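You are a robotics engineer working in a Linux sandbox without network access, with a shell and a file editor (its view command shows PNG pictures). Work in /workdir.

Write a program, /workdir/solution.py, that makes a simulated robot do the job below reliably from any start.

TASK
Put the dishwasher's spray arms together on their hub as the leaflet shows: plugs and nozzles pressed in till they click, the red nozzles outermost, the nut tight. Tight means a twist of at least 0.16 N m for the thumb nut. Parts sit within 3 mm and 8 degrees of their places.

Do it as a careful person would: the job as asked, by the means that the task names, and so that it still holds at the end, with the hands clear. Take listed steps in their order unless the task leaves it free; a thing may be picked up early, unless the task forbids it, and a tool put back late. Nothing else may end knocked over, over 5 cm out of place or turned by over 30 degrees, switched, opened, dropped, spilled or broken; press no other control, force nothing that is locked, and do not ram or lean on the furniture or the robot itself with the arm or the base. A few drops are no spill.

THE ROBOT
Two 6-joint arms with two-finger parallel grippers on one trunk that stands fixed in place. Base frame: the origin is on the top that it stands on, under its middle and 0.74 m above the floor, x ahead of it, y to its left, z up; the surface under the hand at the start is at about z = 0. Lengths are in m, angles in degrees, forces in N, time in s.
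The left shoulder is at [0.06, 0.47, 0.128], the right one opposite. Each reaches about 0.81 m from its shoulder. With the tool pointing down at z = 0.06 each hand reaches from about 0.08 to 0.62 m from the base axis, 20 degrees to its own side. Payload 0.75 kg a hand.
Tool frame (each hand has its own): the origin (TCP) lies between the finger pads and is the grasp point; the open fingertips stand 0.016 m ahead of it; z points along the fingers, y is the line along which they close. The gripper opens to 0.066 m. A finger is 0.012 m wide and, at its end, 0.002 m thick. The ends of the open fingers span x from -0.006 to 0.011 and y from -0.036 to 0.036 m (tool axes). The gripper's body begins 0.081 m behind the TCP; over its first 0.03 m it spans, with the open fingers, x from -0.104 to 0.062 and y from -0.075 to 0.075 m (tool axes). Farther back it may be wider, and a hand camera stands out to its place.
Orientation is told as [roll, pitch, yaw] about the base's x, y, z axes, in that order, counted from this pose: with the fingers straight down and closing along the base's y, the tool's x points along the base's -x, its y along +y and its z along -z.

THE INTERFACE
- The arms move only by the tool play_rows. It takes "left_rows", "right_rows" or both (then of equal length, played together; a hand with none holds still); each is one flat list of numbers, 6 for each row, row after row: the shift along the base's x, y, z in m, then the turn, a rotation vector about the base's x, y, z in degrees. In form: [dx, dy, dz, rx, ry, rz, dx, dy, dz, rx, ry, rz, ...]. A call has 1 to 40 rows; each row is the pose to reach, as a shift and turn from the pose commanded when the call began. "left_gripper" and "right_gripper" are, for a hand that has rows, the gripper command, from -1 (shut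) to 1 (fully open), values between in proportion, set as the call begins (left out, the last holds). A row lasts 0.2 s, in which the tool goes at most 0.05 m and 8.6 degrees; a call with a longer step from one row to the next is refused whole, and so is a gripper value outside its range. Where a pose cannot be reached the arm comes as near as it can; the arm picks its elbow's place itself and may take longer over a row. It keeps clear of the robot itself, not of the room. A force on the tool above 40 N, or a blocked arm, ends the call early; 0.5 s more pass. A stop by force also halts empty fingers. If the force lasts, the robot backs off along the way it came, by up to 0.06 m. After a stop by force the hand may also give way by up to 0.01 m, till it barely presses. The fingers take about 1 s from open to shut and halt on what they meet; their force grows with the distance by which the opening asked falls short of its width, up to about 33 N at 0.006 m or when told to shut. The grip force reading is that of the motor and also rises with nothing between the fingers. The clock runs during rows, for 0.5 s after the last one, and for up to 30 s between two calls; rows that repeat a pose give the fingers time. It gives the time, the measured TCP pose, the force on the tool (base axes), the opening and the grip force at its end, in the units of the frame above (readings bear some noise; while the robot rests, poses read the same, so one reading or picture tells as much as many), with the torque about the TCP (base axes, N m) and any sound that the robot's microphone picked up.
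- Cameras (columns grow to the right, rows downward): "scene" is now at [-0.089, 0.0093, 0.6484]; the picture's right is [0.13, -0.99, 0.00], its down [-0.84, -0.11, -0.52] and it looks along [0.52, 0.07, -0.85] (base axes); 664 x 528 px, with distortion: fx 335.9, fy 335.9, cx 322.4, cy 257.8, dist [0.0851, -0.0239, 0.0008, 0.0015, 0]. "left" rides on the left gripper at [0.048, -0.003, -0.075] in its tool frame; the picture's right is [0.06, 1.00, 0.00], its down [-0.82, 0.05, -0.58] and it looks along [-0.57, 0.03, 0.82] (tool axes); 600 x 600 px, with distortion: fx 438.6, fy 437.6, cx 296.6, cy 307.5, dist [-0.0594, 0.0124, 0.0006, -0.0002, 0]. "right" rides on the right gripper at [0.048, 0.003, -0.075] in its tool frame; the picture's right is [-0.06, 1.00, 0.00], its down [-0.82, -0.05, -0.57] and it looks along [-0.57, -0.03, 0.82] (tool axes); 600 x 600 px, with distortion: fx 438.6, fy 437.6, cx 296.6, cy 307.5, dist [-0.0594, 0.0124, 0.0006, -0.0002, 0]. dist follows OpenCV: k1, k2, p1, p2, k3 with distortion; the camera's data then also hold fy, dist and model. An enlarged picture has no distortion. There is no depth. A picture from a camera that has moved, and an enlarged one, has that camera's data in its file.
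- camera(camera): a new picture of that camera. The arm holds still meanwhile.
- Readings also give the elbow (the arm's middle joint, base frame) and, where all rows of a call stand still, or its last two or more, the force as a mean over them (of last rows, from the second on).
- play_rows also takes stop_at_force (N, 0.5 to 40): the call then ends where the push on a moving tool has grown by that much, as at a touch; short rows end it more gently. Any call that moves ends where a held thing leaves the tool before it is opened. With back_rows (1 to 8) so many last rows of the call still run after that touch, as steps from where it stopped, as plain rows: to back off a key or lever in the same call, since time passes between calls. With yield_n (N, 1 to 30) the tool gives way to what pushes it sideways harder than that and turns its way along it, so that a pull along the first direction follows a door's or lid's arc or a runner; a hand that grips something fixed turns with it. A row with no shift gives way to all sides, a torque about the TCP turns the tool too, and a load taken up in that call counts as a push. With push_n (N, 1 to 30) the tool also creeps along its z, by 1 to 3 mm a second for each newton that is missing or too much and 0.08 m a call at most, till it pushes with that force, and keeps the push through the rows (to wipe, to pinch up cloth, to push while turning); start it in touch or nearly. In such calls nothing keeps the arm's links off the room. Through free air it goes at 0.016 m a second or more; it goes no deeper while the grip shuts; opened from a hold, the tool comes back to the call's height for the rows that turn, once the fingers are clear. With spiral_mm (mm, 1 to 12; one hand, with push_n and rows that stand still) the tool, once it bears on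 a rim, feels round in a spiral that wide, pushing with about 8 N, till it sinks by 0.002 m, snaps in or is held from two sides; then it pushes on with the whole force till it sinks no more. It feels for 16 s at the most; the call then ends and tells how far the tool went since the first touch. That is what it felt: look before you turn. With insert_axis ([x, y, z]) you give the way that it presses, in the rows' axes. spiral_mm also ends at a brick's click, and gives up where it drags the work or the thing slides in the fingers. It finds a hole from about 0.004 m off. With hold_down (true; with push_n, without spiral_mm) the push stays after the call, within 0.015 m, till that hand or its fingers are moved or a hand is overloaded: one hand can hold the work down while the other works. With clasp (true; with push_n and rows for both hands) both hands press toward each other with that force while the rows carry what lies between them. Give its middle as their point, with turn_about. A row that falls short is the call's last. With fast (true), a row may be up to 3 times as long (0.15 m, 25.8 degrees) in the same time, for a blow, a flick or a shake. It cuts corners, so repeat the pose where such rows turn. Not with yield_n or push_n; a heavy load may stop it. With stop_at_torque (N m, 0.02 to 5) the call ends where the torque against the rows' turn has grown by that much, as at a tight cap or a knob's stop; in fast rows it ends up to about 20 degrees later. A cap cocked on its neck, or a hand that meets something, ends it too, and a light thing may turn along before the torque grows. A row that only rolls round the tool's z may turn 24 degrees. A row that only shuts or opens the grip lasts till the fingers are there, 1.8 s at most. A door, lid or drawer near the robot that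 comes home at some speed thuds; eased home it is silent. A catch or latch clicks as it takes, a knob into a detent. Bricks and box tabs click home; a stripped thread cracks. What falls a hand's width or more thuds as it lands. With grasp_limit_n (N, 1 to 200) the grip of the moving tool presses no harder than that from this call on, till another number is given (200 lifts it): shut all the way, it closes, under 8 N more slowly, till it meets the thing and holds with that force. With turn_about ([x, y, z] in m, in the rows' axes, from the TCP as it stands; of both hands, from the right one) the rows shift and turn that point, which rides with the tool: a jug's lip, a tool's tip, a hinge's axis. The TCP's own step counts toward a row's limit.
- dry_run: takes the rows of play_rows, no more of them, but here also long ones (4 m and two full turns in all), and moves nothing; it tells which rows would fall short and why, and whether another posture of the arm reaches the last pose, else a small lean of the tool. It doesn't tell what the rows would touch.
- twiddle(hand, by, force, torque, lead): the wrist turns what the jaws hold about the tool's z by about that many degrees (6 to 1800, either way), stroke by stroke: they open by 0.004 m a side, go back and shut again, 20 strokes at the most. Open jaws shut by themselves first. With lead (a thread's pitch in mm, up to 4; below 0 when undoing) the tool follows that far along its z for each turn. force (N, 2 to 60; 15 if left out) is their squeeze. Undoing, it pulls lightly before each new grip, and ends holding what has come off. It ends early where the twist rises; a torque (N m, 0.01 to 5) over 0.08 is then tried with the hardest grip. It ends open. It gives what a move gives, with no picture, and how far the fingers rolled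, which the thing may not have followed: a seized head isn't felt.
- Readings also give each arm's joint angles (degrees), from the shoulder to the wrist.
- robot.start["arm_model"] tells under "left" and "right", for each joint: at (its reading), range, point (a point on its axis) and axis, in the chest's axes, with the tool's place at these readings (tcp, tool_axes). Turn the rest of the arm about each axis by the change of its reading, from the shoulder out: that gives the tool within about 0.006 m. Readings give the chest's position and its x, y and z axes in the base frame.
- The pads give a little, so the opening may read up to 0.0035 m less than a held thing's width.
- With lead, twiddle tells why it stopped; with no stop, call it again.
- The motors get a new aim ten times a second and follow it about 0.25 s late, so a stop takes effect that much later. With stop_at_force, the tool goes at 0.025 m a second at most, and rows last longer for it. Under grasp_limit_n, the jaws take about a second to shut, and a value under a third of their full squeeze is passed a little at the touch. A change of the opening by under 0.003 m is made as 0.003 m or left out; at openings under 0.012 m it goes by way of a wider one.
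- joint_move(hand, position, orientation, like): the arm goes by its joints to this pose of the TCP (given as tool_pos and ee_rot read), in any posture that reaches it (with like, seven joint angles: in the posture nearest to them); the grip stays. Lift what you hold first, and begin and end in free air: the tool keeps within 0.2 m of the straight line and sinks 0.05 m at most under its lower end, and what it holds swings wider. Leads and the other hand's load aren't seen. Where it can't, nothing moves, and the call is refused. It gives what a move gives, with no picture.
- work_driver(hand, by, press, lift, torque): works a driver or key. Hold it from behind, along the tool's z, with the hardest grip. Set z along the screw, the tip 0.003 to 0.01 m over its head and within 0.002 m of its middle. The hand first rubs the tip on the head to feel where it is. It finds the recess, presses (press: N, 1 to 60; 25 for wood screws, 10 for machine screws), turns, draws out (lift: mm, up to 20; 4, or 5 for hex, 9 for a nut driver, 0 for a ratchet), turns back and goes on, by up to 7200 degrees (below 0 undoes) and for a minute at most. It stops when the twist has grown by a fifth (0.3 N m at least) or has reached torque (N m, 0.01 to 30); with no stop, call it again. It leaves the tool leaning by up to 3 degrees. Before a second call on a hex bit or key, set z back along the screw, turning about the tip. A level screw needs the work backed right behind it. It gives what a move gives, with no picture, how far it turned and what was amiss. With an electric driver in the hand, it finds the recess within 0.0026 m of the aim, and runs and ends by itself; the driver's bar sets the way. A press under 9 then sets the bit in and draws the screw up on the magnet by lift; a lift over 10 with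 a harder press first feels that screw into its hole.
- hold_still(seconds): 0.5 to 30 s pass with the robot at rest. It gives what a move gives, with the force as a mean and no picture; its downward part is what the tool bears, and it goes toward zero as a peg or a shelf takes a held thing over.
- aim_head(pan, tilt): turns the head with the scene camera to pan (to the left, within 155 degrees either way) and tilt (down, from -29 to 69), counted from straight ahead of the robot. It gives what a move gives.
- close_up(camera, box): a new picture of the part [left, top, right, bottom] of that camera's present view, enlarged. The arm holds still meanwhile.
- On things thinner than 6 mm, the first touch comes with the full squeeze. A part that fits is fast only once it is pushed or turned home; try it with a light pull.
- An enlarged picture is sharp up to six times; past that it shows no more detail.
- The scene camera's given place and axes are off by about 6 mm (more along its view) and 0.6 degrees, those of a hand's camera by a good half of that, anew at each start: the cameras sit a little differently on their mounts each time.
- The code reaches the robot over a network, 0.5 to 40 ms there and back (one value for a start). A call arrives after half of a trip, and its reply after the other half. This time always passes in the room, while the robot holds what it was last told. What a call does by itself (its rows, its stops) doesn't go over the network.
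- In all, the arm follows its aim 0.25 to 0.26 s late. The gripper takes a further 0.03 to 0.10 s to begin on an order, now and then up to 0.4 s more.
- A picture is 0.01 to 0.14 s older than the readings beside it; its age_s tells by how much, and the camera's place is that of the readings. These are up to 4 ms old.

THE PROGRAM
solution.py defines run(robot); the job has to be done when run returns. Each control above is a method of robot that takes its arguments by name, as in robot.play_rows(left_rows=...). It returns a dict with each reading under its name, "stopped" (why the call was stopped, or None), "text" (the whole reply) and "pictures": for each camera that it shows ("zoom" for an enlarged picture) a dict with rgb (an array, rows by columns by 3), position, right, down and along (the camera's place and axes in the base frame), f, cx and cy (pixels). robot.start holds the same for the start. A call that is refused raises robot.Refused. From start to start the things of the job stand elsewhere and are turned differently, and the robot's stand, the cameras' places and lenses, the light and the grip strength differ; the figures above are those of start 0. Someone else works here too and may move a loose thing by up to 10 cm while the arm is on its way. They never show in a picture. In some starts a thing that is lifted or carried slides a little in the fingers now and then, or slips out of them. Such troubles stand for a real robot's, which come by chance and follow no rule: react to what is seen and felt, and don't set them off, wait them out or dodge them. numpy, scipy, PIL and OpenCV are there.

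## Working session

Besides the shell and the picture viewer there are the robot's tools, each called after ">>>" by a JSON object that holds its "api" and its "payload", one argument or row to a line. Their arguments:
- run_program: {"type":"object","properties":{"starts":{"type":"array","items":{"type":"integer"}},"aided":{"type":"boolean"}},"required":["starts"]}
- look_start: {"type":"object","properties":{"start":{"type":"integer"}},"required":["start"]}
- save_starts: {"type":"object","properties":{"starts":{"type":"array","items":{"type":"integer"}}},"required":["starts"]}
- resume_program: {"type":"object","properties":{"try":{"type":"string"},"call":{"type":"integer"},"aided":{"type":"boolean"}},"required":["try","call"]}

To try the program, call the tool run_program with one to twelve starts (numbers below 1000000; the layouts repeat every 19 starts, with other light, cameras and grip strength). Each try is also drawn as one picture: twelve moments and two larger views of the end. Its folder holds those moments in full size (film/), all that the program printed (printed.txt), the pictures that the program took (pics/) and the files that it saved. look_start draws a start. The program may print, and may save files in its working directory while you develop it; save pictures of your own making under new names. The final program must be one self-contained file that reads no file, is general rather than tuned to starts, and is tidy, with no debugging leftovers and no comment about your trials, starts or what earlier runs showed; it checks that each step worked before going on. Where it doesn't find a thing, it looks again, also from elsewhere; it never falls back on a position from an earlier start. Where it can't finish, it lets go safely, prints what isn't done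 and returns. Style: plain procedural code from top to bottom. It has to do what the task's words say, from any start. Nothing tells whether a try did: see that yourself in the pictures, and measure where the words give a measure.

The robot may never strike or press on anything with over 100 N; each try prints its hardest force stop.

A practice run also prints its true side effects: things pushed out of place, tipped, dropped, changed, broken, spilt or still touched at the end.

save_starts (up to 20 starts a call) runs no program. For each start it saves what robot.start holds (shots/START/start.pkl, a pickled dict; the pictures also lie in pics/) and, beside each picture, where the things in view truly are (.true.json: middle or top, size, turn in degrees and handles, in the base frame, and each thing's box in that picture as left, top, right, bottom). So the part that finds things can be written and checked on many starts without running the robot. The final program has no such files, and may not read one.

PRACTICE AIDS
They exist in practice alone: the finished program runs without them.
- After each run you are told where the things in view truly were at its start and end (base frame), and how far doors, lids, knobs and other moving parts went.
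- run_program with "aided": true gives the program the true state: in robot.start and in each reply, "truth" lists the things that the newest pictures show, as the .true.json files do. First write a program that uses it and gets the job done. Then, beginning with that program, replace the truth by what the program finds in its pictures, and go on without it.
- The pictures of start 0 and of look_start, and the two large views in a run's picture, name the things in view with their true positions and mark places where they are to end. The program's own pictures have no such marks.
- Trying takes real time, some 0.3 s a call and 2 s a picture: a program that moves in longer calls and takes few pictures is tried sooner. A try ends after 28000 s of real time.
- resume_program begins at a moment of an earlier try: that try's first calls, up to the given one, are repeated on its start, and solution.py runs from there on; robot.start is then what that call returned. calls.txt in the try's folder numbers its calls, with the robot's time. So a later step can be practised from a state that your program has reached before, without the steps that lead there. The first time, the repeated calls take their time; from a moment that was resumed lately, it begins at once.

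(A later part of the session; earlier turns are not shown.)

```bash
cd /workdir; cat src/c_see.py src/d_arm.py
```

```text
# ---------------------------------------------------------------- finding shapes in pictures

def make_view(picture, T):
    """An undistorted picture with its camera's pose, a mask of its usable part and what stands in the way."""
    rgb = np.ascontiguousarray(picture["rgb"])
    f = np.array([picture["f"], picture.get("fy", picture["f"])])
    centre = np.array([picture["cx"], picture["cy"]])
    if picture.get("dist") is not None:
        lens = np.array([[f[0], 0, centre[0]], [0, f[1], centre[1]], [0, 0, 1]])
        maps = cv2.initUndistortRectifyMap(lens, np.array(picture["dist"]), None, lens, rgb.shape[1::-1], cv2.CV_32FC1)
        rgb = cv2.remap(rgb, *maps, cv2.INTER_CUBIC, borderMode=cv2.BORDER_REPLICATE)
    free = np.zeros(rgb.shape[:2], np.uint8)
    free[4:-4, 4:-4] = 1
    return dict(rgb=rgb, f=f, centre=centre, T=T, free=free, others=[], maps={},
                soft=cv2.GaussianBlur(16 * np.sqrt(rgb.astype(np.float32) + 8), (0, 0), 0.8))


def covered(view, solids):
    """The view without what these convex clouds of points hide."""
    free = view["free"].copy()
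    for points in solids:
        hull = cv2.convexHull(np.clip(project(view, points), -5000, 5000).astype(np.int32))
        cv2.fillConvexPoly(free, hull, 0)
        cv2.polylines(free, [hull], True, 0, int(view["f"][0] / 80))
    return dict(view, free=free)


def project(view, points):
    local = (points - view["T"][:3, 3]) @ view["T"][:3, :3]
    return local[..., :2] / np.maximum(local[..., 2:], 1) * view["f"] + view["centre"]


def sample(image, pixels):
    """An image's values at these pixels; those outside take the nearest border's."""
    at = np.clip(pixels + 0.5, 0, np.array(image.shape[1::-1]) - 1).astype(int)
    return image[at[..., 1], at[..., 0]]


def hidden_by(shape, points, eye, margin=-0.15):
    """Which of its own points a shape hides from the eye."""
    ray = eye - points
    ray[np.abs(ray) < 1e-6] = 1e-6
    hidden = np.zeros(len(points), bool)
    for r0, z0, r1, z1 in shape["cones"]:
        ends = (np.array([[z0 - margin], [z1 + margin]]) - points[:, 2]) / ray[:, 2]
        first, last = np.maximum(ends.min(0), 0), np.minimum(ends.max(0), 1)
        slope = (r1 - r0) / (z1 - z0)
        radius = r0 + margin * np.hypot(1, slope) + slope * (points[:, 2] - z0)
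        a = (ray[:, :2] ** 2).sum(1) - (slope * ray[:, 2]) ** 2
        b = (points[:, :2] * ray[:, :2]).sum(1) - radius * slope * ray[:, 2]
        c = (points[:, :2] ** 2).sum(1) - radius ** 2
        t = np.array([first, last, np.clip(-b / np.maximum(a, 1e-9), first, last)])
        hidden |= (first < last) & ((a * t * t + 2 * b * t + c).min(0) < 0)
    for low, high in shape["boxes"]:
        ends = (np.array([[low], [high]]) + [[[-margin]], [[margin]]] - points) / ray
        hidden |= np.maximum(ends.min(0).max(1), 0) < np.minimum(ends.max(0).min(1), 1)
    return hidden


def outline(view, shape, T):
    """The shape's visible edge points, with their pixels and the edges' normals in the picture."""
    eye = apply(inv(T), view["T"][:3, 3])
    edges = [(shape["points"], shape["tangents"])]
    for r0, z0, r1, z1 in shape["cones"]:
        cosine = (r0 + (r1 - r0) / (z1 - z0) * (eye[2] - z0)) / max(norm(eye[:2]), 1e-6)
        for side in (1, -1) if abs(cosine) < 0.98 else ():
            out = turn(z=heading(eye) + side * np.degrees(np.arccos(cosine)))[:, 0]
            edges.append(along_line(r0 * out + [0, 0, z0], r1 * out + [0, 0, z1]))
    points, tangents = map(np.vstack, zip(*edges))
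    seen = ~hidden_by(shape, points, eye)
    for other, place in view["others"]:
        seen &= ~hidden_by(other, apply(inv(place) @ T, points), apply(inv(place) @ T, eye))
    points, tangents = points[seen], tangents[seen]
    pixels = project(view, apply(T, points))
    along = project(view, apply(T, points + 0.1 * tangents)) - pixels
    normals = along[:, ::-1] * [1, -1] / np.maximum(norm(along, axis=1, keepdims=True), 1e-9)
    return points, pixels, normals


def edges_across(view, pixels, normals, reach):
    """Offsets and strengths of the picture's edges on a line across each outline point."""
    steps = np.arange(-reach - 2, reach + 3, dtype=np.float32)
    lines = pixels[:, None] + steps[:, None] * normals[:, None]
    sideways = (normals[:, ::-1] * [1, -1])[:, None]
    profile = sum(cv2.remap(view["soft"], (lines + k * sideways).astype(np.float32), None, cv2.INTER_LINEAR,
                            borderMode=cv2.BORDER_REPLICATE) for k in (-1.5, 0, 1.5)) / 3
    slope = norm(profile[:, 2:] - profile[:, :-2], axis=2) / 2
    before, here, after = slope[:, :-2], slope[:, 1:-1], slope[:, 2:]
    offsets = steps[2:-2] + np.clip((before - after) / np.minimum(2 * (before - 2 * here + after), -1e-6), -0.5, 0.5)
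    peaks = (here >= before) & (here > after) & (here > 2)
    return offsets, np.where(peaks, np.minimum(here / 25, 1) ** 0.7, 0)


def fit(view, shape, guess, spread, reaches=(8, 5, 3, 2)):
    """Pull a guessed pose onto the picture's edges. spread tells how far off it may be, along and
    about its own axes. Gives the pose, the share of its edges that were found, and their weight."""
    pivot = pose((0, 0, shape["grip"]))
    T, trust = guess, 1 / np.square(spread)
    ripple = min(shape.get("ripple", 0) * view["f"][0] / norm((guess - view["T"])[:3, 3]), 4)
    for reach in np.add(reaches, round(ripple)):
        points, pixels, normals = outline(view, shape, T)
        free = sample(view["free"], pixels) > 0
        if free.sum() < 12:
            return dict(T=guess, share=0.0, count=0)
        points, pixels, normals = points[free], pixels[free], normals[free]
        offsets, strengths = edges_across(view, pixels, normals, reach)
        local = inv(view["T"]) @ T
        depth = apply(local, points)[:, 2:]
        pull = np.c_[normals * view["f"], -(normals * (pixels - view["centre"])).sum(1)] / depth @ local[:3, :3]
        J = np.c_[pull, np.radians(np.cross(points - pivot[:3, 3], pull))]
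        back = change_of(inv(T @ pivot) @ guess @ pivot)
        step, rows = np.zeros(6), np.arange(len(J))
        for width in np.maximum(reach / 2 * 0.85 ** np.arange(6), 0.7 + ripple):
            votes = strengths * np.exp(-0.5 * ((offsets - (J @ step)[:, None]) / width) ** 2)
            best = votes.argmax(1)
            weighted = J.T * votes[rows, best] / width ** 2
            step = np.linalg.solve(weighted @ J + np.diag(trust), weighted @ offsets[rows, best] + trust * back)
        T = T @ pivot @ nudge(step) @ inv(pivot)
    found = (strengths[rows, best] > 0) & (np.abs(offsets[rows, best] - J @ step) < 1.2 + ripple)
    return dict(T=T, share=found.mean(), count=found.sum(), weight=weighted @ J)


def edge_maps(view, shrink):
    """For eight directions, how much each pixel looks like an edge that faces that way."""
    if shrink not in view["maps"]:
        small = cv2.resize(view["soft"], None, fx=1 / shrink, fy=1 / shrink, interpolation=cv2.INTER_AREA)
        gx, gy = (cv2.Sobel(small, cv2.CV_32F, k, 1 - k) / 8 for k in (1, 0))
        xx, xy, yy = (cv2.transform(g, np.ones((1, 3))) for g in (gx * gx, gx * gy, gy * gy))
        strength = (xx + yy) / (xx + yy + 25)
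        size = np.hypot(xx - yy, 2 * xy) + 1e-6
        maps = []
        for angle in np.arange(8, dtype=np.float32) * np.pi / 4:
            facing = 0.5 + ((xx - yy) * np.cos(angle) + 2 * xy * np.sin(angle)) / (2 * size)
            maps.append(cv2.GaussianBlur(strength * (facing * facing * facing - 0.3), (0, 0), 0.8))
        view["maps"][shrink] = np.array(maps)
    return view["maps"][shrink]


def colour_mask(view, colour):
    if colour not in view["maps"]:
        r, g, b = cv2.split(cv2.blur(view["rgb"], (3, 3)).astype(np.float32) + 4)
        blue = (b > 1.3 * r) & (g > 1.1 * r)
        bright = np.maximum(r, b)
        yellow = (g > 1.5 * b) & (g > 0.55 * r)
        red = (r > 1.7 * g) & (r > 1.7 * b) & ~yellow
        plain = ~(yellow | red | (b > 1.45 * r))
        view["maps"].update(blue=blue, tray=blue & (g > 0.55 * np.percentile(g[blue], 75) if blue.any() else blue), yellow=yellow, red=red, black=(bright < 95) & ~red & (b - r < 38),
                            white=plain & (bright > 110), steel=plain)
    return view["maps"][colour]


def colour_share(view, shape, T, shifts):
    """How much of the shape's body has its colour or is out of sight, for each of these shifts of its pose."""
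    body = circle(0.65 * shape["radius"], shape["grip"], 8)
    allowed = colour_mask(view, shape["colour"]) | (view["free"] == 0)
    return sample(allowed, project(view, apply(T, body) + shifts[:, None])).mean(1)


def edge_scores(view, shape, T, shifts):
    """How well the shape's edges meet the picture's, for each of these shifts of its pose."""
    middle = pose(shifts.mean(0)) @ T
    points, _, normals = outline(view, shape, middle)
    if len(points) < 12:
        return np.zeros(len(shifts))
    every = slice(None, None, len(points) // 150 + 1)
    shrink = max(1, round(shape["step"] * view["f"][0] / norm((middle - view["T"])[:3, 3]) / 1.5))
    maps = edge_maps(view, shrink)
    pixels = project(view, apply(T, points[every]) + shifts[:, None])
    at = np.clip((pixels + 0.5) / shrink, 0, np.array(maps.shape[:0:-1]) - 1).astype(int)
    facing = np.round(heading(normals[every].T) / 22.5).astype(int) % 8
    free = sample(view["free"], pixels)
    return (maps[facing, at[..., 1], at[..., 0]] * free).mean(1) / np.maximum(free.mean(1), 0.6)


def grid(low, high, step):
    x, y = np.meshgrid(*[np.arange(a, b + step, step) for a, b in zip(low, high)])
    return np.c_[x.ravel(), y.ravel(), np.zeros(x.size)]


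def search(view, shape, rests, places, count=1):
    """The likeliest poses, well apart, of a shape that lies in one of these ways at one of these places."""
    hits = []
    for number, T in enumerate(rests):
        if number == 0 or abs(T[2, 2] - rests[number - 1][2, 2]) > 0.1:
            shifts = places[colour_share(view, shape, T, places) > 0.45]
            corners = apply(T, shape["points"][::len(shape["points"]) // 20])
            shifts = shifts[sample(view["free"], project(view, corners + shifts[:, None])).mean(1) > 0.15]
            tiles = (shifts - places.min(0)) // (0.25 * view["T"][2, 3]) @ [1, 1000, 0]
        for key in np.unique(tiles):
            some = shifts[tiles == key]
            scores = edge_scores(view, shape, T, some)
            hits += [(scores[k], pose(some[k]) @ T) for k in peaks(scores, some, shape, count)]
    middles = np.array([apply(T, [0, 0, shape["grip"]]) for _, T in hits])
    return [hits[k] for k in peaks(np.array([score for score, _ in hits]), middles, shape, count)]


def peaks(scores, places, shape, count):
    scores, best = scores.copy(), []
    while len(best) < count and len(scores) and scores.max() > 0.02:
        best.append(scores.argmax())
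        scores[norm(places - places[best[-1]], axis=1) < 1.8 * shape["radius"]] = 0
    return best


# ---------------------------------------------------------------- the arms

DOWN = np.diag([-1.0, 1.0, -1.0])
TIP = np.array([3.3, 0.0, 16.2])
JOINTS = [0, 1, 3, 4, 5, 6]
FRICTION = np.array([0.18, 0.52, 0.45, 0.2, 0.22, 0.25])
STIFFNESS = np.array([43.0, 265.0, 227.0, 10.0, 37.0, 10.0])
TOO_SMALL = np.array([0.25, 0.15, 0.25, 0, 0, 0.5])
TRAVEL_HEIGHT = 185
FULL_OPENING = 66


def read_pose(reply, name):
    axes = Rotation.from_euler("xyz", reply[name + "_ee_rot"], degrees=True).as_matrix()
    return pose(1000 * np.array(reply[name + "_tool_pos"]), axes @ DOWN)


def camera_pose(picture):
    axes = np.stack([picture["right"], picture["down"], picture["along"]], 1)
    return pose(1000 * np.array(picture["position"]), Rotation.from_matrix(axes).as_matrix())


def set_up_arm(name, start):
    """An arm's 'error' holds its joint offsets, its base's shift and its camera's misfit."""
    model = start["arm_model"][name]
    shoulder, elbow, wrist = 1000 * np.array(model["point"])[[1, 3, 5]]
    upper = elbow - shoulder
    outward = turn(z=heading(wrist - shoulder))[:, 0]
    return dict(
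        name=name, shoulder=shoulder + 1000 * np.array(start["chest position"]),
        links=(norm(upper), norm(wrist - elbow), norm(1000 * np.array(model["tcp"]) - wrist)),
        rise=heading([upper @ outward, upper[2]]) + model["at"][1],
        range=np.array(model["range"])[JOINTS], error=np.zeros(15), aim=None, held=None, calibrated=False,
        slack=np.c_[np.zeros(6), FRICTION], slack_doubt=np.tile(np.diag([0.15, 0.13]) ** 2, (6, 1, 1)),
        mount=inv(read_pose(start, name)) @ camera_pose(start["pictures"][name]))


def take_readings(reply):
    for name, arm in arms.items():
        arm["q"] = inverse(arm, read_pose(reply, name))
        arm["width"], arm["angles"] = 1000 * reply[name + "_width"], list(reply[name + "_joint angles"])
    return reply


def order(arm, control, **arguments):
    """Call a control that moves this arm. After a stop, its commanded pose is no longer known."""
    try:
        reply = take_readings(getattr(job["robot"], control)(**arguments))
    except job["robot"].Refused as refusal:
        raise Trouble(f"a move of the {arm['name']} arm was refused: {refusal}")
    if any(word in str(reply.get("heard")) for word in ("snap", "click")):
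        job["clicked"] = True
    if reply["stopped"]:
        arm["aim"] = None
        raise Trouble(f"the {arm['name']} arm was stopped: {reply['stopped']}")
    return reply


def forward(arm, q):
    upper, fore, hand = arm["links"]
    base = turn(z=-q[0])
    elbow = base @ turn(y=q[1] + q[2] - 90)
    axes = elbow @ turn(x=-q[3]) @ turn(y=q[4]) @ turn(x=-q[5]) @ turn(y=90)
    place = upper * (base @ turn(y=q[1] - arm["rise"]))[:, 0] + fore * elbow[:, 0]
    return pose(arm["shoulder"] + place + hand * axes[:, 2], axes)


def inverse(arm, T):
    upper, fore, hand = arm["links"]
    wrist = T[:3, 3] - hand * T[:3, 2] - arm["shoulder"]
    span = min(norm(wrist), upper + fore - 0.01)
    corners = np.array([upper ** 2 - fore ** 2 + span ** 2, span ** 2 - upper ** 2 - fore ** 2])
    lift, bend = np.degrees(np.arccos(np.clip(corners / (2 * upper * np.array([span, fore])), -1, 1)))
    slope = heading([norm(wrist[:2]), wrist[2]]) + lift
    q = np.array([-heading(wrist), arm["rise"] - slope, bend + 90 - arm["rise"], 0, 0, 0])
    M = turn(y=90 - q[1] - q[2]) @ turn(z=q[0]) @ T[:3, :3] @ turn(y=-90)
    q[3:] = heading([-M[2, 0], -M[1, 0]]), tilt_of(M[::-1, ::-1]), heading([M[0, 2], -M[0, 1]])
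    if abs(q[3]) > 90:
        q[3:] = wrap(q[3] + 180), -q[4], wrap(q[5] + 180)
    return q


def tool_at(arm, q=None):
    """Where the tool truly is when the joints read q."""
    q = arm["q"] if q is None else q
    return pose(arm["error"][6:9]) @ forward(arm, q + arm["error"][:6])


def camera_at(arm, q):
    return tool_at(arm, q) @ arm["mount"] @ nudge(arm["error"][9:])


def joints_for(arm, T):
    return inverse(arm, pose(-arm["error"][6:9]) @ T) - arm["error"][:6]


def reachable(arm, T, least_bend=45):
    """Inside the joints' ranges, off the wrist's dead point and with the elbow kept from the side walls."""
    q = joints_for(arm, T)
    inside = (q > arm["range"][:, 0] + 6) & (q < arm["range"][:, 1] - 6)
    elbow_out = 300 * np.sin(np.radians(-q[1])) * np.sin(np.radians(q[0])) * np.sign(arm["shoulder"][1])
    return bool(inside.all() and abs(q[0]) < 105 and least_bend < q[2] < 160 and abs(q[3]) < 80 and q[4] > 15
                and elbow_out < 55)


def jacobian(arm, q, point):
    """Shift of a point of the tool, and the tool's turn, for a degree of each joint."""
    T = tool_at(arm, q)
    columns = []
    for step in 0.01 * np.eye(6):
        moved = tool_at(arm, q + step)
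        columns.append(np.r_[apply(moved, point) - apply(T, point), change_of(moved @ inv(T))[3:]])
    return 100 * np.array(columns).T


def sag(arm, q):
    """How far the arm's own weight pulls each joint past its command."""
    upper, fore = np.cos(np.radians([arm["rise"] - q[1], q[1] + q[2] - 90]))
    sideways = np.sin(np.radians(q[3])) * np.sin(np.radians(q[4])) * fore
    return np.array([0, 0.65 * upper + 0.54 * fore, 0.06 * upper + 0.5 * fore, -0.73 * sideways, 0, 0])


def learn_slack(arm, offset, side):
    """Update each joint's bias and friction from where it came to rest beside its command."""
    for joint in np.flatnonzero(side):
        doubt, ways = arm["slack_doubt"][joint], np.array([1, -side[joint]])
        gain = doubt @ ways / (ways @ doubt @ ways + 0.2 ** 2)
        arm["slack"][joint] += gain * np.clip(offset[joint] - ways @ arm["slack"][joint], -0.5, 0.5)
        doubt -= np.outer(gain, ways @ doubt)
    arm["slack"][:, 1] = np.clip(arm["slack"][:, 1], 0.3 * FRICTION, 2 * FRICTION)


def drive(arm, path, opening=None, push=None, touching=False, **options):
    """Play joint angles, a row each, making up for sag, friction and a push (N, one a row)."""
    name, start = arm["name"], arm["q"]
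    steps = np.diff(np.vstack([start, path]), axis=0)
    travelled = np.abs(path[-1] - start).max()
    arm["slack"][:, 0] *= np.exp(-travelled / 40)
    arm["slack_doubt"] += np.diag([min(0.02 + 0.003 * travelled, 0.12), 0.005]) ** 2
    bias, friction = arm["slack"].T
    commands, side = [], np.zeros(6)
    for q, step, force in zip(path, steps, np.zeros((len(path), 3)) if push is None else push):
        side = np.where(np.abs(step) > 0.002, np.sign(step), side) * (np.abs(steps).sum(0) > 0.04)
        give = 3.283 * force @ jacobian(arm, q, TIP)[:3] / STIFFNESS - sag(arm, q)
        commands.append(q + give - bias + friction * side)
    last = commands[-1]
    if not touching:
        commands += [last, last, last - friction * side]
    if opening is not None:
        options[name + "_gripper"] = gripper_command(opening)
    aims = within_row_limits(arm["aim"], [forward(arm, q) for q in commands])
    for first in range(0, len(aims), 40):
        rows = [np.r_[(T - arm["aim"])[:3, 3] / 1000, change_of(T @ inv(arm["aim"]))[3:]]
                for T in aims[first:first + 40]]
        reply = order(arm, "play_rows", **{name + "_rows": np.ravel(rows).tolist()}, **options)
        arm["aim"] = aims[first:first + 40][-1]
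    if not touching:
        if np.abs(arm["q"] - path[-1]).max() > 3.5:
            arm["aim"] = None
            raise Trouble(f"the {name} arm did not get to where it was sent")
        learn_slack(arm, arm["q"] - last + give, side)
    return reply


def gripper_command(opening):
    return float(np.clip(2 * opening / FULL_OPENING - 1, -1, 1))


def set_fingers(arm, opening):
    order(arm, "play_rows", **{arm["name"] + "_rows": [0] * 6, arm["name"] + "_gripper": gripper_command(opening)})


def roll(arm, angle):
    """Turn the wrist alone, clockwise as seen from behind; gives the twist that it then bears."""
    parts = np.linspace(0, angle, int(abs(angle) / 23.5) + 2)[1:]
    rows = [np.r_[0, 0, 0, part * arm["aim"][:3, 2]] for part in parts]
    reply = order(arm, "play_rows", **{arm["name"] + "_rows": np.ravel(rows).tolist()})
    arm["aim"] = arm["aim"] @ pose(axes=turn(z=angle))
    lag = arm["q"][5] - inverse(arm, arm["aim"])[5]
    return (np.radians(lag) * STIFFNESS[5] - arm["aim"][:3, 2] @ reply[arm["name"] + "_wrist_torque"]) / 2


def take_command(arm):
    """Rows count from the commanded pose, which is not read out: a short move by the joints sets it."""
    q = joints_for(arm, raised(tool_at(arm), 15))
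    aim = forward(arm, np.clip(q, arm["range"][:, 0] + 6, arm["range"][:, 1] - 6))
    angles = Rotation.from_matrix(aim[:3, :3] @ DOWN).as_euler("xyz", degrees=True)
    order(arm, "joint_move", hand=arm["name"], position=(aim[:3, 3] / 1000).tolist(), orientation=angles.tolist(),
          like=arm["angles"])
    arm["aim"] = aim


def within_row_limits(start, aims):
    rows = []
    for T in aims:
        change = change_of(inv(start) @ T)
        count = int(max(norm(change[:3]) / 49, norm(change[3:]) / 8.4)) + 1
        rows += [start @ nudge(change * k / count) for k in range(1, count + 1)]
        start = T
    return rows


def round_shoulder(arm, T):
    """A pose as bearing, distance and height from the shoulder, and three turns of the tool."""
    offset = T[:3, 3] - arm["shoulder"]
    axes = Rotation.from_matrix(turn(z=-heading(offset)) @ T[:3, :3] @ DOWN)
    return np.r_[heading(offset), norm(offset[:2]), offset[2], axes.as_euler("XYZ", degrees=True)]


def from_shoulder(arm, numbers):
    bearing = turn(z=numbers[0])
    axes = bearing @ Rotation.from_euler("XYZ", numbers[3:], degrees=True).as_matrix() @ DOWN
    return pose(arm["shoulder"] + bearing @ [numbers[1], 0, numbers[2]], axes)


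def between(arm, start, goal, stride):
    """Poses that lead round the shoulder from start to goal and ease in at the end."""
    a, b = round_shoulder(arm, start), round_shoulder(arm, goal)
    length = norm([np.radians(b[0] - a[0]) * max(a[1], b[1]), *(b - a)[1:3]])
    angle = norm(b[3:] - a[3:] + [0, 0, b[0] - a[0]])
    strides = max(length / stride, angle / 7.5)
    weights = [0.5] + [1] * int(np.ceil(strides - 1.15)) + [0.5, 0.15] if length > 3 or angle > 3 else [1, 0.3]
    return [from_shoulder(arm, a + (b - a) * part) for part in np.cumsum(weights) / sum(weights)]


def spare_small_moves(arm, goal, point):
    """The pose near goal that brings the point there without tiny moves of the sticky joints."""
    q = joints_for(arm, goal)
    free = np.abs(q - arm["q"]) >= TOO_SMALL
    weights = np.array([1, 1, 0.4, 0.6, 0.6, 0.3])
    J = jacobian(arm, q, point) * weights[:, None]
    change = np.where(free, 0, arm["q"] - q)
    change[free] = np.linalg.lstsq(J[:, free], -J @ change, rcond=None)[0]
    return tool_at(arm, q + change)


def move(arm, *goals, stride=42, point=TIP, **options):
    """Move the tool through these poses."""
    start, poses = tool_at(arm), []
    for goal in (*goals[:-1], spare_small_moves(arm, goals[-1], point)):
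        poses += between(arm, start, goal, stride)
        start = goal
    return drive(arm, [joints_for(arm, T) for T in poses], **options)


def travel(arm, goal, height=TRAVEL_HEIGHT, **options):
    """Go up, across at a height that clears the work, and down to the goal."""
    start = tool_at(arm)
    corners = [raised(T, height - apply(T, TIP)[2]) for T in (start, goal) if apply(T, TIP)[2] < height - 5]
    return move(arm, *corners, goal, **options)


def tool_pose(tip, yaw, lean=0.0):
    """The fingertips at tip, closing level across the heading yaw and leaning toward it."""
    return pose(tip, turn(z=yaw) @ turn(y=-lean) @ DOWN) @ pose(-TIP)


def bearing_of(arm, place):
    return heading(np.asarray(place)[:2] - arm["shoulder"][:2])


def park(arm):
    goal = tool_pose([*(arm["shoulder"][:2] + [270, 0]), 240], 0)
    if norm((tool_at(arm) - goal)[:3, 3]) > 40:
        travel(arm, goal, opening=None if arm["held"] else FULL_OPENING)


def make_room_for(arm):
    for other in arms.values():
        if other is not arm:
            park(other)
```

```bash
cd /workdir; cat src/e_look.py src/f_plan.py
```

```text
# ---------------------------------------------------------------- finding the parts

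ZONES = {"left": ((110, 60), (560, 580)), "middle": ((110, -250), (560, 250)), "right": ((110, -620), (560, -80))}
TRAY_FLOOR = 4.75


def photo(arm):
    picture = job["robot"].camera(camera=arm["name"])["pictures"][arm["name"]]
    return make_view(picture, camera_at(arm, arm["q"]))


def known_things(*but):
    return [thing for thing in things if thing["T"] is not None and all(thing is not other for other in but)]


def the(kind):
    return next(thing for thing in things if thing["kind"] == kind)


def shift_thing(thing, T):
    """Note a thing's new pose; what sits on it goes along."""
    for other in things:
        if other["base"] is thing:
            shift_thing(other, T @ inv(thing["T"]) @ other["T"])
    thing["T"] = T


def seat_of(thing):
    return the(thing["goes on"])["T"] @ thing["seat"]


def middle_of(thing):
    return apply(thing["T"], [0, 0, thing["shape"]["grip"]])


def past_fingers(view, arm):
    return covered(view, [apply(tool_at(arm), finger_corners(arm["width"], side)) for side in (1, -1)])


def view_for(view, thing):
    """A view of a thing, with the things near it in the way."""
    near = [other for other in known_things(thing) if norm((middle_of(other) - middle_of(thing))[:2]) < 170]
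    return dict(view, others=[(other["shape"], other["T"]) for other in near])


def spun(T, shape, angles):
    """The pose turned about the upright line through the shape's middle."""
    middle = apply(T, [0, 0, shape["grip"]])
    return [pose(middle, turn(z=angle)) @ pose(-middle) @ T for angle in angles]


def tumbles_of(shape):
    """The other ways in which a small part can rest on the origin: on its side or on its head."""
    lying = pose((0, 0, shape["radius"]), turn(y=90)) @ pose((0, 0, -shape["grip"]))
    head_down = [] if shape.get("reversible") else [pose((0, 0, shape["height"]), turn(y=180))]
    return spun(lying, shape, range(0, 360, 15)) + head_down


def lowest_point(shape, T):
    return T[2, 3] + min(0, shape["height"] * T[2, 2]) - shape["radius"] * norm(T[:2, 2])


def grounded(view, shape, T):
    """The pose slid along the line of sight until it rests on the tray or the table, whichever shows round it."""
    around = circle(shape["radius"] + 4, count=24) + apply(T, [0, 0, shape["grip"]]) * [1, 1, 0] + [0, 0, 3]
    pixels = project(view, around)
    seen = ~hidden_by(shape, apply(inv(T), around), apply(inv(T), view["T"][:3, 3]), 1) & (sample(view["free"], pixels) > 0)
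    floor = TRAY_FLOOR * (sample(colour_mask(view, "blue"), pixels[seen]).sum() > 0.6 * seen.sum())
    ray = apply(T, [0, 0, shape["grip"]]) - view["T"][:3, 3]
    return pose(ray / ray[2] * (floor - lowest_point(shape, T))) @ T


def best_match(view, shape, hits, spread, reaches):
    results = [dict(fit(view, shape, T, spread, reaches), guess=T, score=score) for score, T in hits]
    return max(results, key=lambda result: result["share"] + result["score"], default=dict(share=0.0, score=0.0))


def scan(view, thing, low, high):
    """The best match for a loose thing between these corners of the table, however it lies."""
    shape, others = thing["shape"], known_things(thing)
    if thing["kind"] == "hub":
        shape, others = shape["foot"] if the("ring")["base"] else shape, []
    view = covered(view, [apply(other["T"], solid) for other in others for solid in other["shape"]["solids"]])
    places = grid(low, high, shape["step"]) + [0, 0, 3]
    if "boss" in shape:
        hits = [hit for _, T in search(view, shape["boss"], [np.eye(4)], places, 4)
                for hit in search(view, shape, spun(T, shape, np.arange(-90, 90, 1.5)), grid((-2, -2), (2, 2), 2))]
    else:
        hits = search(view, shape, [np.eye(4)], places, 3)
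        if thing["kind"] != "hub" and max([0] + [score for score, _ in hits]) < 0.33:
            hits += search(view, shape, tumbles_of(shape), places, 3)
    match = best_match(view, shape, hits, [3, 3, 3, 2, 2, 2], (3, 2, 2))
    if match["share"] < 0.5 or match["score"] < 0.15:
        return 0, None
    return match["share"] + match["score"], grounded(view, shape, match["guess"])


def scene_views():
    """With the arms out of the way, enlarged pictures of the table's left, middle and right."""
    robot, views = job["robot"], {}
    for arm in arms.values():
        park(arm)
    picture = robot.camera(camera="scene")["pictures"]["scene"]
    whole = make_view(picture, camera_pose(picture))
    for name, (low, high) in ZONES.items():
        pixels = project(whole, np.array([[x, y, 20] for x, y in (low, high, (low[0], high[1]), (high[0], low[1]))]))
        box = np.clip([pixels.min(0), pixels.max(0)], 0, np.array(whole["free"].shape[::-1]) - 1)
        zoom = robot.close_up(camera="scene", box=box.ravel().astype(int).tolist())["pictures"]["zoom"]
        views[name] = make_view(zoom, camera_pose(zoom))
    return whole, views


def find_trays(view):
    """The outlines of the two biggest blue patches in the middle of the table, the right one first."""
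    places = grid((130, -620), (580, 620), 4) + [0, 0, 8]
    blue = sample(colour_mask(view, "tray"), project(view, places)).reshape(len(np.unique(places[:, 1])), -1)
    patches = cv2.findContours(cv2.morphologyEx(blue.astype(np.uint8), cv2.MORPH_OPEN, np.ones((2, 2))),
                               cv2.RETR_EXTERNAL, cv2.CHAIN_APPROX_SIMPLE)[0]
    boxes = [cv2.boxPoints(cv2.minAreaRect(patch)) * 4 + [130, -620] for patch in sorted(patches, key=cv2.contourArea)[-2:]]
    return sorted(boxes, key=lambda box: box[:, 1].mean())


def survey():
    """With the scene camera, find the hub, the turn of the spray arms on it, and the loose parts."""
    whole, views = scene_views()
    loose = [thing for thing in things[1:] if not thing["base"] and all(thing is not arm["held"] for arm in arms.values())]
    for thing in loose:
        thing["T"] = None
    for thing in sorted([the("hub"), *loose], key=lambda thing: list(SHAPES).index(thing["kind"])):
        found = scan(views[thing["shape"]["zone"]], thing, *ZONES[thing["shape"]["zone"]])
        if found[0] < 1.05 and thing["kind"] != "hub":
            found = max(found, scan(views["middle"], thing, *ZONES["middle"]), key=lambda pair: pair[0])
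        note("survey", thing["kind"], found[0], *(() if found[1] is None else (apply(found[1], [0, 0, thing["shape"]["grip"]]), tilt_of(found[1]))))
        if found[1] is not None:
            shift_thing(thing, found[1])
            thing["doubt"] = 8
        if thing["kind"] == "hub":
            find_turns(views["middle"])
    if "fixtures" not in job:
        job["trays"] = find_trays(whole)
        job["fixtures"] = fixtures(job["trays"])


def find_turns(view):
    """The spray arms spin on the spindle; find how those that are on it point."""
    above = []
    for thing in (the("narrow arm"), the("wide arm")):
        if thing["base"]:
            shape, place = thing["shape"], thing["base"]["T"][:3, 3] + thing["seat"][:3, 3]
            level = pose(place, turn(z=heading(thing["T"][:3, 0])))
            for _, T in search(dict(view, others=above), shape, spun(level, shape, np.arange(-90, 90, 1.5)), grid((-4, -4), (4, 4), 2)):
                note("turn", thing["kind"], wrap(heading(T[:3, 0]) - heading(thing["T"][:3, 0])), _)
                shift_thing(thing, pose(place, T[:3, :3]))
                thing["seat"] = inv(thing["base"]["T"]) @ thing["T"]
            above = [(shape, thing["T"])]


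def hunt(thing):
    """Look all over the table for a missing thing with the hands' cameras, until it is found."""
    for arm in sorted(arms.values(), key=lambda arm: arm["name"] != thing["hand"]):
        make_room_for(arm)
        for x, y in (200, 100), (380, 130), (200, 300), (400, 330), (330, 480):
            target = np.array([x, y * np.sign(arm["shoulder"][1]), 0])
            travel(arm, viewpoint(arm, target, 10, 0, 0, 15), opening=None if arm["held"] else FULL_OPENING)
            quality, T = scan(past_fingers(photo(arm), arm), thing, target[:2] - 160, target[:2] + 160)
            note("hunt", thing["kind"], target, quality, None if T is None else T[:3, 3])
            if quality > 1:
                shift_thing(thing, T)
                return


def sight(view, thing, window, spread, heights=(0,)):
    """Look for a thing within window of where it was and as it lay."""
    shape, T, view = thing["shape"], thing["T"], view_for(view, thing)
    if tilt_of(T) < 20:
        shape = shape.get("head", shape)
    angles = np.arange(-12, 12.1, 1.5) if "boss" in shape else (-12, 0, 12) if 45 < tilt_of(T) < 135 else (0,)
    rests = [raised(rest, height) for rest in spun(T, shape, angles) for height in heights]
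    hits = search(view, shape, rests, grid((-window, -window), (window, window), shape["step"]), 2)
    return best_match(view, shape, hits, spread, (16, 12, 8, 5, 3, 2) if len(heights) > 1 else (8, 5, 3, 2))


# ---------------------------------------------------------------- learning where the hands truly are

ERROR_SPREAD = np.array([1, 0.7, 0.7, 2, 2, 2, 8, 8, 3, 4, 4, 4, 0.4, 0.4, 0.4])
HUB_VIEWS = [(10, 0, 0, 18), (25, 20, 60, 12), (10, -15, 105, 22), (35, 0, 0, 10), (25, -20, -60, 22), (10, 15, -105, 14)]
TRAY_VIEWS = [(5, -12, -70, 15), (-5, 0, 0, 15), (10, 12, 70, 15)]


def viewpoint(arm, target, lean, side, roll, below):
    """A pose well above the work that shows the camera the target, as near to these angles as the arm gets."""
    changes = [(share, extra) for share in (1, 0.7, 0.4, 0) for extra in range(-30, 25, 6)]
    for share, extra in sorted(changes, key=lambda change: abs(change[1]) - 50 * change[0]):
        axes = turn(z=bearing_of(arm, target)) @ turn(x=share * side) @ turn(y=-lean - extra) @ turn(z=share * roll) @ DOWN
        ray = axes @ turn(y=-below)[:, 2]
        T = pose(target - axes @ arm["mount"][:3, 3] - 290 * ray, axes)
        T = pose(ray * min((TRAVEL_HEIGHT + 15 - apply(T, TIP)[2]) / ray[2], 0)) @ T
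        if pose_cost(arm, T, job["fixtures"], 0, 0) < NO_ROOM / 2:
            return T
    raise Trouble(f"the {arm['name']} hand cannot get a view of the work")


def sighting(view, shape, match):
    """What a match says of the shape's pose as the camera sees it, and how firmly."""
    seen = inv(view["T"]) @ match["T"] @ pose((0, 0, shape["grip"]))
    noise = inv(match["weight"] + 1e-6 * np.eye(6)) + np.diag([0.15, 0.15, 0.15, 0.1, 0.1, 0.1]) ** 2
    noise[:3, :3] += np.outer(inv(seen)[:3, 3], inv(seen)[:3, 3]) * (0.1 / shape["radius"]) ** 2
    return inv(seen), np.linalg.cholesky(inv(noise)).T


def sight_fingers(view, arm):
    """Match the fingers, first to the outline of what is black and then to the picture itself."""
    shape, spread = finger_shape(arm["width"]), [4, 4, 4, 0.3, 0.3, 0.3]
    black = np.dstack([cv2.GaussianBlur(200 * (view["rgb"].max(2) < 70).astype(np.float32), (0, 0), 1)] * 3)
    rough = fit(dict(view, soft=black), shape, tool_at(arm), spread, (40, 30, 20, 12, 8, 5, 3))
    match = fit(view, shape, rough["T"], spread, (2, 2))
    return [sighting(view, shape, match)] if match["share"] > 0.8 else []


def solve_errors(arm, marks, looks, fingers):
    """Fit the arm's errors and the places of the marks to all sightings; gives each sighting's misfit."""
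    def misfits(numbers):
        arm["error"] = numbers[:15]
        for mark, (x, y, angle) in zip(marks, numbers[15:].reshape(-1, 3)):
            mark["T"] = pose((x, y, 0)) @ spun(mark["first"], mark["shape"], [angle])[0]
        middles = [mark["T"] @ pose((0, 0, mark["shape"]["grip"])) for mark in marks]
        rows = [firmness @ change_of(back @ inv(arm["mount"] @ nudge(numbers[9:15]))) for back, firmness in fingers]
        for q, sightings in looks:
            camera = inv(camera_at(arm, q))
            rows += [firmness @ change_of(back @ camera @ middles[k]) for k, back, firmness in sightings]
        return np.concatenate([*rows, numbers / spreads])

    spreads = np.r_[ERROR_SPREAD, np.ravel([(mark["doubt"], mark["doubt"], 5) for mark in marks])]
    start = np.r_[arm["error"], np.ravel([(*(middle_of(mark) - middle_of(dict(mark, T=mark["first"])))[:2], 0) for mark in marks])]
    result = least_squares(misfits, start, x_scale=spreads, loss="soft_l1", f_scale=2, ftol=1e-3, max_nfev=25)
    return norm(misfits(result.x)[:-len(spreads)].reshape(-1, 6), axis=1)


def calibrate(arm):
    """Look at the fingers, the hub and the arm's own tray from several sides and fit the arm's errors to that."""
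    marks = [thing for thing in known_things() if thing["shape"]["zone"] in ("middle", arm["name"])]
    for mark in marks:
        mark["first"] = mark["T"]
    looks, fingers, arm["error"] = [], [], np.zeros(15)
    for number, angles in enumerate(HUB_VIEWS + TRAY_VIEWS):
        wanted = [0] if number < len(HUB_VIEWS) else range(1, len(marks))
        target = np.mean([middle_of(marks[k]) for k in wanted], axis=0) + [0, 0, 20]
        travel(arm, viewpoint(arm, target, *angles), opening=FULL_OPENING if number < len(HUB_VIEWS) else 40)
        view = photo(arm)
        fingers += sight_fingers(view, arm)
        looks.append((arm["q"], []))
        for k in wanted:
            window, heights = (50, range(-32, 33, 8)) if number < 2 else (20, (-8, 0, 8))
            match = sight(past_fingers(view, arm), marks[k], window, [10, 10, 10, 3, 3, 3], heights)
            if match["share"] > 0.55 and match["count"] > 40:
                looks[-1][1].append((k, *sighting(view, marks[k]["shape"], match)))
            elif k == 0:
                raise Trouble("the hub is not where it was")
        misfits = solve_errors(arm, marks, looks, fingers)
    note("calibrated", arm["name"], arm["error"], misfits)
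    agreed = misfits[len(fingers):] < 11
    if len(fingers) < 3 or agreed[:len(HUB_VIEWS)].sum() < len(HUB_VIEWS) - 1 or agreed.sum() < len(HUB_VIEWS) + 4:
        raise Trouble(f"the {arm['name']} hand's views do not agree")
    for mark in marks:
        mark["doubt"] = 1
    arm["calibrated"] = True


# ---------------------------------------------------------------- choosing how to hold and where to go

BODY = np.array([[-104, -75, -200], [66, 75, -81]])
CAMERA = np.array([[25, -25, -100], [72, 25, -62]])
FINGER_TIP = np.array([[-1.7, 0], [8.4, 1.8]])
FINGER_ROOT = np.array([[-25, 0], [21, 31.5]])
LEANS = (0, 12, 24, 35, 44, 54, -12, -24, -36)
CAMERA_AXIS = np.array([-0.57, 0, 0.82])
NO_ROOM = 20


def corners_of(box):
    return np.array(np.meshgrid(*box.T)).reshape(3, -1).T


def fixtures(trays):
    """Points on the trays' rims and collars and on the robot's post and bases, and fences beyond the trays."""
    right, left = trays
    points = [along_line(np.r_[a, 12], np.r_[b, 12])[0] for tray in trays for a, b in zip(tray, np.roll(tray, 1, 0))]
    axes = turn(z=heading(right[1] - right[0]))
    collared = [thing for thing in known_things() if thing["hand"] == "right" and tilt_of(thing["T"]) < 20]
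    rows = np.array([thing["T"][:3, 3] @ axes for thing in collared]).reshape(-1, 3)
    points += [circle(8, 11, 8) + axes @ [u, v, 0] for u in rows[:, 0] for v in rows[:, 1]]
    for z in range(10, 330, 20):
        points.append(circle(50, z))
        points += [circle(100 if z < 40 else 70, z, 24) + arm["shoulder"] * [1, 1, 0] for arm in arms.values() if z < 180]
        points.append(grid((left[:, 0].max() + 30 + 0.3 * z, left[:, 1].min() - 40), (left[:, 0].max() + 30 + 0.3 * z, 600), 25) + [0, 0, z])
        for y in max(585, left[:, 1].max() + 30), min(-585, right[:, 1].min() - 180):
            points.append(grid((100, y), (600, y), 25) + [0, 0, z])
    for z in (20, 50, 80, 120):
        points.append(grid((330, right[:, 1].min() - 200), (600, right[:, 1].min() - 10 - 0.2 * z), 25) + [0, 0, z])
    return np.vstack(points)


def surroundings(places, *but):
    points = np.vstack([job["fixtures"], *[apply(thing["T"], thing["shape"]["points"][::2]) for thing in known_things(*but)]])
    return points[KDTree(np.atleast_2d(places)[:, :2]).query(points[:, :2])[0] < 260]


def gap_to(points, low, high):
    return norm(np.maximum(np.maximum(low - points, points - high), 0), axis=1).min(initial=100)


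def pose_cost(arm, T, points, width, opening):
    """How awkward a pose of the tool is: out of easy reach, or tight among the points round it."""
    if not (reachable(arm, T) and reachable(arm, raised(T, TRAVEL_HEIGHT - apply(T, TIP)[2]), 28)):
        return np.inf
    q, local = joints_for(arm, T), apply(inv(T), points)
    body = min(gap_to(local, *BODY), gap_to(local, *CAMERA), apply(T, corners_of(BODY))[:, 2].min() - TRAY_FLOOR)
    back = np.clip((TIP[2] - local[:, 2]) / 66, 0, 1)[:, None, None]
    low, high = (FINGER_TIP + (FINGER_ROOT - FINGER_TIP) * back + [[0, width / 2], [0, opening / 2]]).transpose(1, 0, 2)
    local[:, 1] = np.abs(local[:, 1])
    fingers = gap_to(local, np.c_[low, np.full(len(low), -81)], np.c_[high, np.full(len(low), TIP[2])])
    fingers = min(fingers, 2 + min(apply(T, finger_corners(opening, side))[:, 2].min() for side in (1, -1)))
    tight = 0.3 * max(4 - fingers, 0) ** 2 + 0.12 * max(14 - body, 0) ** 2
    awkward = abs(q[5]) / 90 + max(62 - q[2], 0) / 10 + max(45 - q[4], 0) / 15 + max(abs(q[3]) - 45, 0) / 15
    return tight + awkward + (1 + T[2, 2]) * 6 + abs(T[2, 1]) * 4


def widths_of(thing):
    """The width that the fingers close on, and how wide they open round it."""
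    width = 2 * thing["shape"]["radius"]
    return width, min(width + (9 if width < 20 else 14), FULL_OPENING)


def grips(thing):
    """Poses of the tool in which its pads lie flat on the sides of a thing."""
    shape, T = thing["shape"], thing["T"]
    low = T[2, 3] + shape["tips"] if tilt_of(T) < 45 else lowest_point(shape, T) + 2
    if 45 < tilt_of(T) < 135:
        ways = [(heading(T[:3, 2]) + yaw, lean, side) for yaw in (0, 180) for lean in LEANS for side in (0, 15, -15)]
    else:
        yaws = (0, 180) if "boss" in shape else range(0, 360, 15)
        ways = [(heading(T[:3, 0]) + yaw, lean, 0) for yaw in yaws for lean in LEANS]
    for yaw, lean, side in ways:
        axes = turn(z=yaw) @ turn(x=side) @ turn(y=-lean) @ DOWN
        room = middle_of(thing)[2] - low - abs(axes[2, :2]) @ [5, widths_of(thing)[1] / 2]
        depth = np.clip(room / -axes[2, 2], 1, 12)
        yield pose(middle_of(thing), axes) @ pose((0 if thing["kind"] == "nut" else -TIP[0], 0, depth - TIP[2]))


def seat_cost(thing, goal, tool):
    """A spray arm goes on across the right arm's line of reach, which brings both its ends within that reach.
    The nut needs an upright hand. A hand sees the most of a spray arm when its fingers close along it."""
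    if "boss" in thing["shape"]:
        return (wrap(heading(goal[:3, 0]) - bearing_of(arms["right"], goal[:3, 3]) - 90, 180) / 12) ** 2
    if thing["kind"] == "nut" and tool[2, 2] > -0.997:
        return np.inf
    return 4 * (1 - (tool[:3, 1] @ the(thing["goes on"])["T"][:3, 0]) ** 2) * (thing["goes on"] != "hub")


def best_goal(arm, thing, hold, goals):
    """Of goals, each a pose of the thing and a price (None on its seat), the best for this hold: its cost and pose."""
    best, points = (np.inf, None), surroundings(np.array([goal[:3, 3] for goal, _ in goals]), thing)
    for goal, price in goals:
        T = goal @ inv(hold)
        price = seat_cost(thing, goal, T) if price is None else price
        if price < best[0] and T[2, 2] < -0.5 and T[2, :3] @ CAMERA_AXIS < -0.3:
            best = min(best, (price + pose_cost(arm, T, points, *widths_of(thing)), goal), key=lambda pair: pair[0])
    return best


def best_grip(arm, thing, goals):
    """The best grip on a thing from which one of the goals can be reached: its cost, and its pose or None."""
    points = surroundings(middle_of(thing), thing)
    costed = sorted(((pose_cost(arm, T, points, *widths_of(thing)), T) for T in grips(thing)), key=lambda pair: pair[0])
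    best, onward = (2 * NO_ROOM, None), {}
    for cost, T in costed:
        if cost >= min(best[0], NO_ROOM):
            break
        hold = inv(T) @ thing["T"]
        slant = tuple(np.round(10 * hold[:3, 2])) + (round(hold[1, 1]) * ("boss" in thing["shape"]),)
        if slant not in onward:
            onward[slant] = best_goal(arm, thing, hold, goals)[0]
        if onward[slant] < NO_ROOM:
            best = min(best, (cost + onward[slant], T), key=lambda pair: pair[0])
    return best


def all_round(T, price):
    """Goals that leave a part's turn about its own axis free."""
    return [(T @ pose(axes=turn(z=angle)), price) for angle in range(0, 360, 15)]


def goals_for(thing):
    return all_round(seat_of(thing), None)


def clear_places(arm, thing):
    """The few roomiest places, on the table or a tray, within the arm's easy reach."""
    places = grid((140, -560), (460, 560), 10)
    places = places[np.abs(norm(places[:, :2] - arm["shoulder"][:2], axis=1) - 350) < 80]
    points = np.vstack([job["fixtures"], *[apply(other["T"], other["shape"]["points"]) for other in known_things(thing)]])
    room = KDTree(points[:, :2]).query(places[:, :2])[0]
    for place in places[peaks(room * (room > thing["shape"]["radius"] + 25), places, dict(radius=40), 6)]:
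        on_tray = any(cv2.pointPolygonTest(tray.astype(np.float32), place[:2], False) > 0 for tray in job["trays"])
        yield place + [0, 0, TRAY_FLOOR * on_tray]


def rests_for(arm, thing):
    """The best ways to put a part down in the clear, priced by how easily it is taken to its seat from there."""
    if "boss" in thing["shape"]:
        return [(thing["came from"], 0)]
    priced = {True: [], False: []}
    for place in clear_places(arm, thing):
        for T in (np.eye(4), *tumbles_of(thing["shape"])[:24:2]):
            cost = best_grip(arm, dict(thing, T=pose(place) @ T), goals_for(thing))[0]
            priced[bool(tilt_of(T) < 20)].append((cost / 4, pose(place) @ T))
    upright, lying = (sorted(priced[key], key=lambda pair: pair[0]) for key in (True, False))
    topples = 6 * ("head" in thing["shape"])
    return [goal for price, T in [(price + topples, T) for price, T in upright[:2]] + lying[:10] for goal in all_round(T, price)]
```

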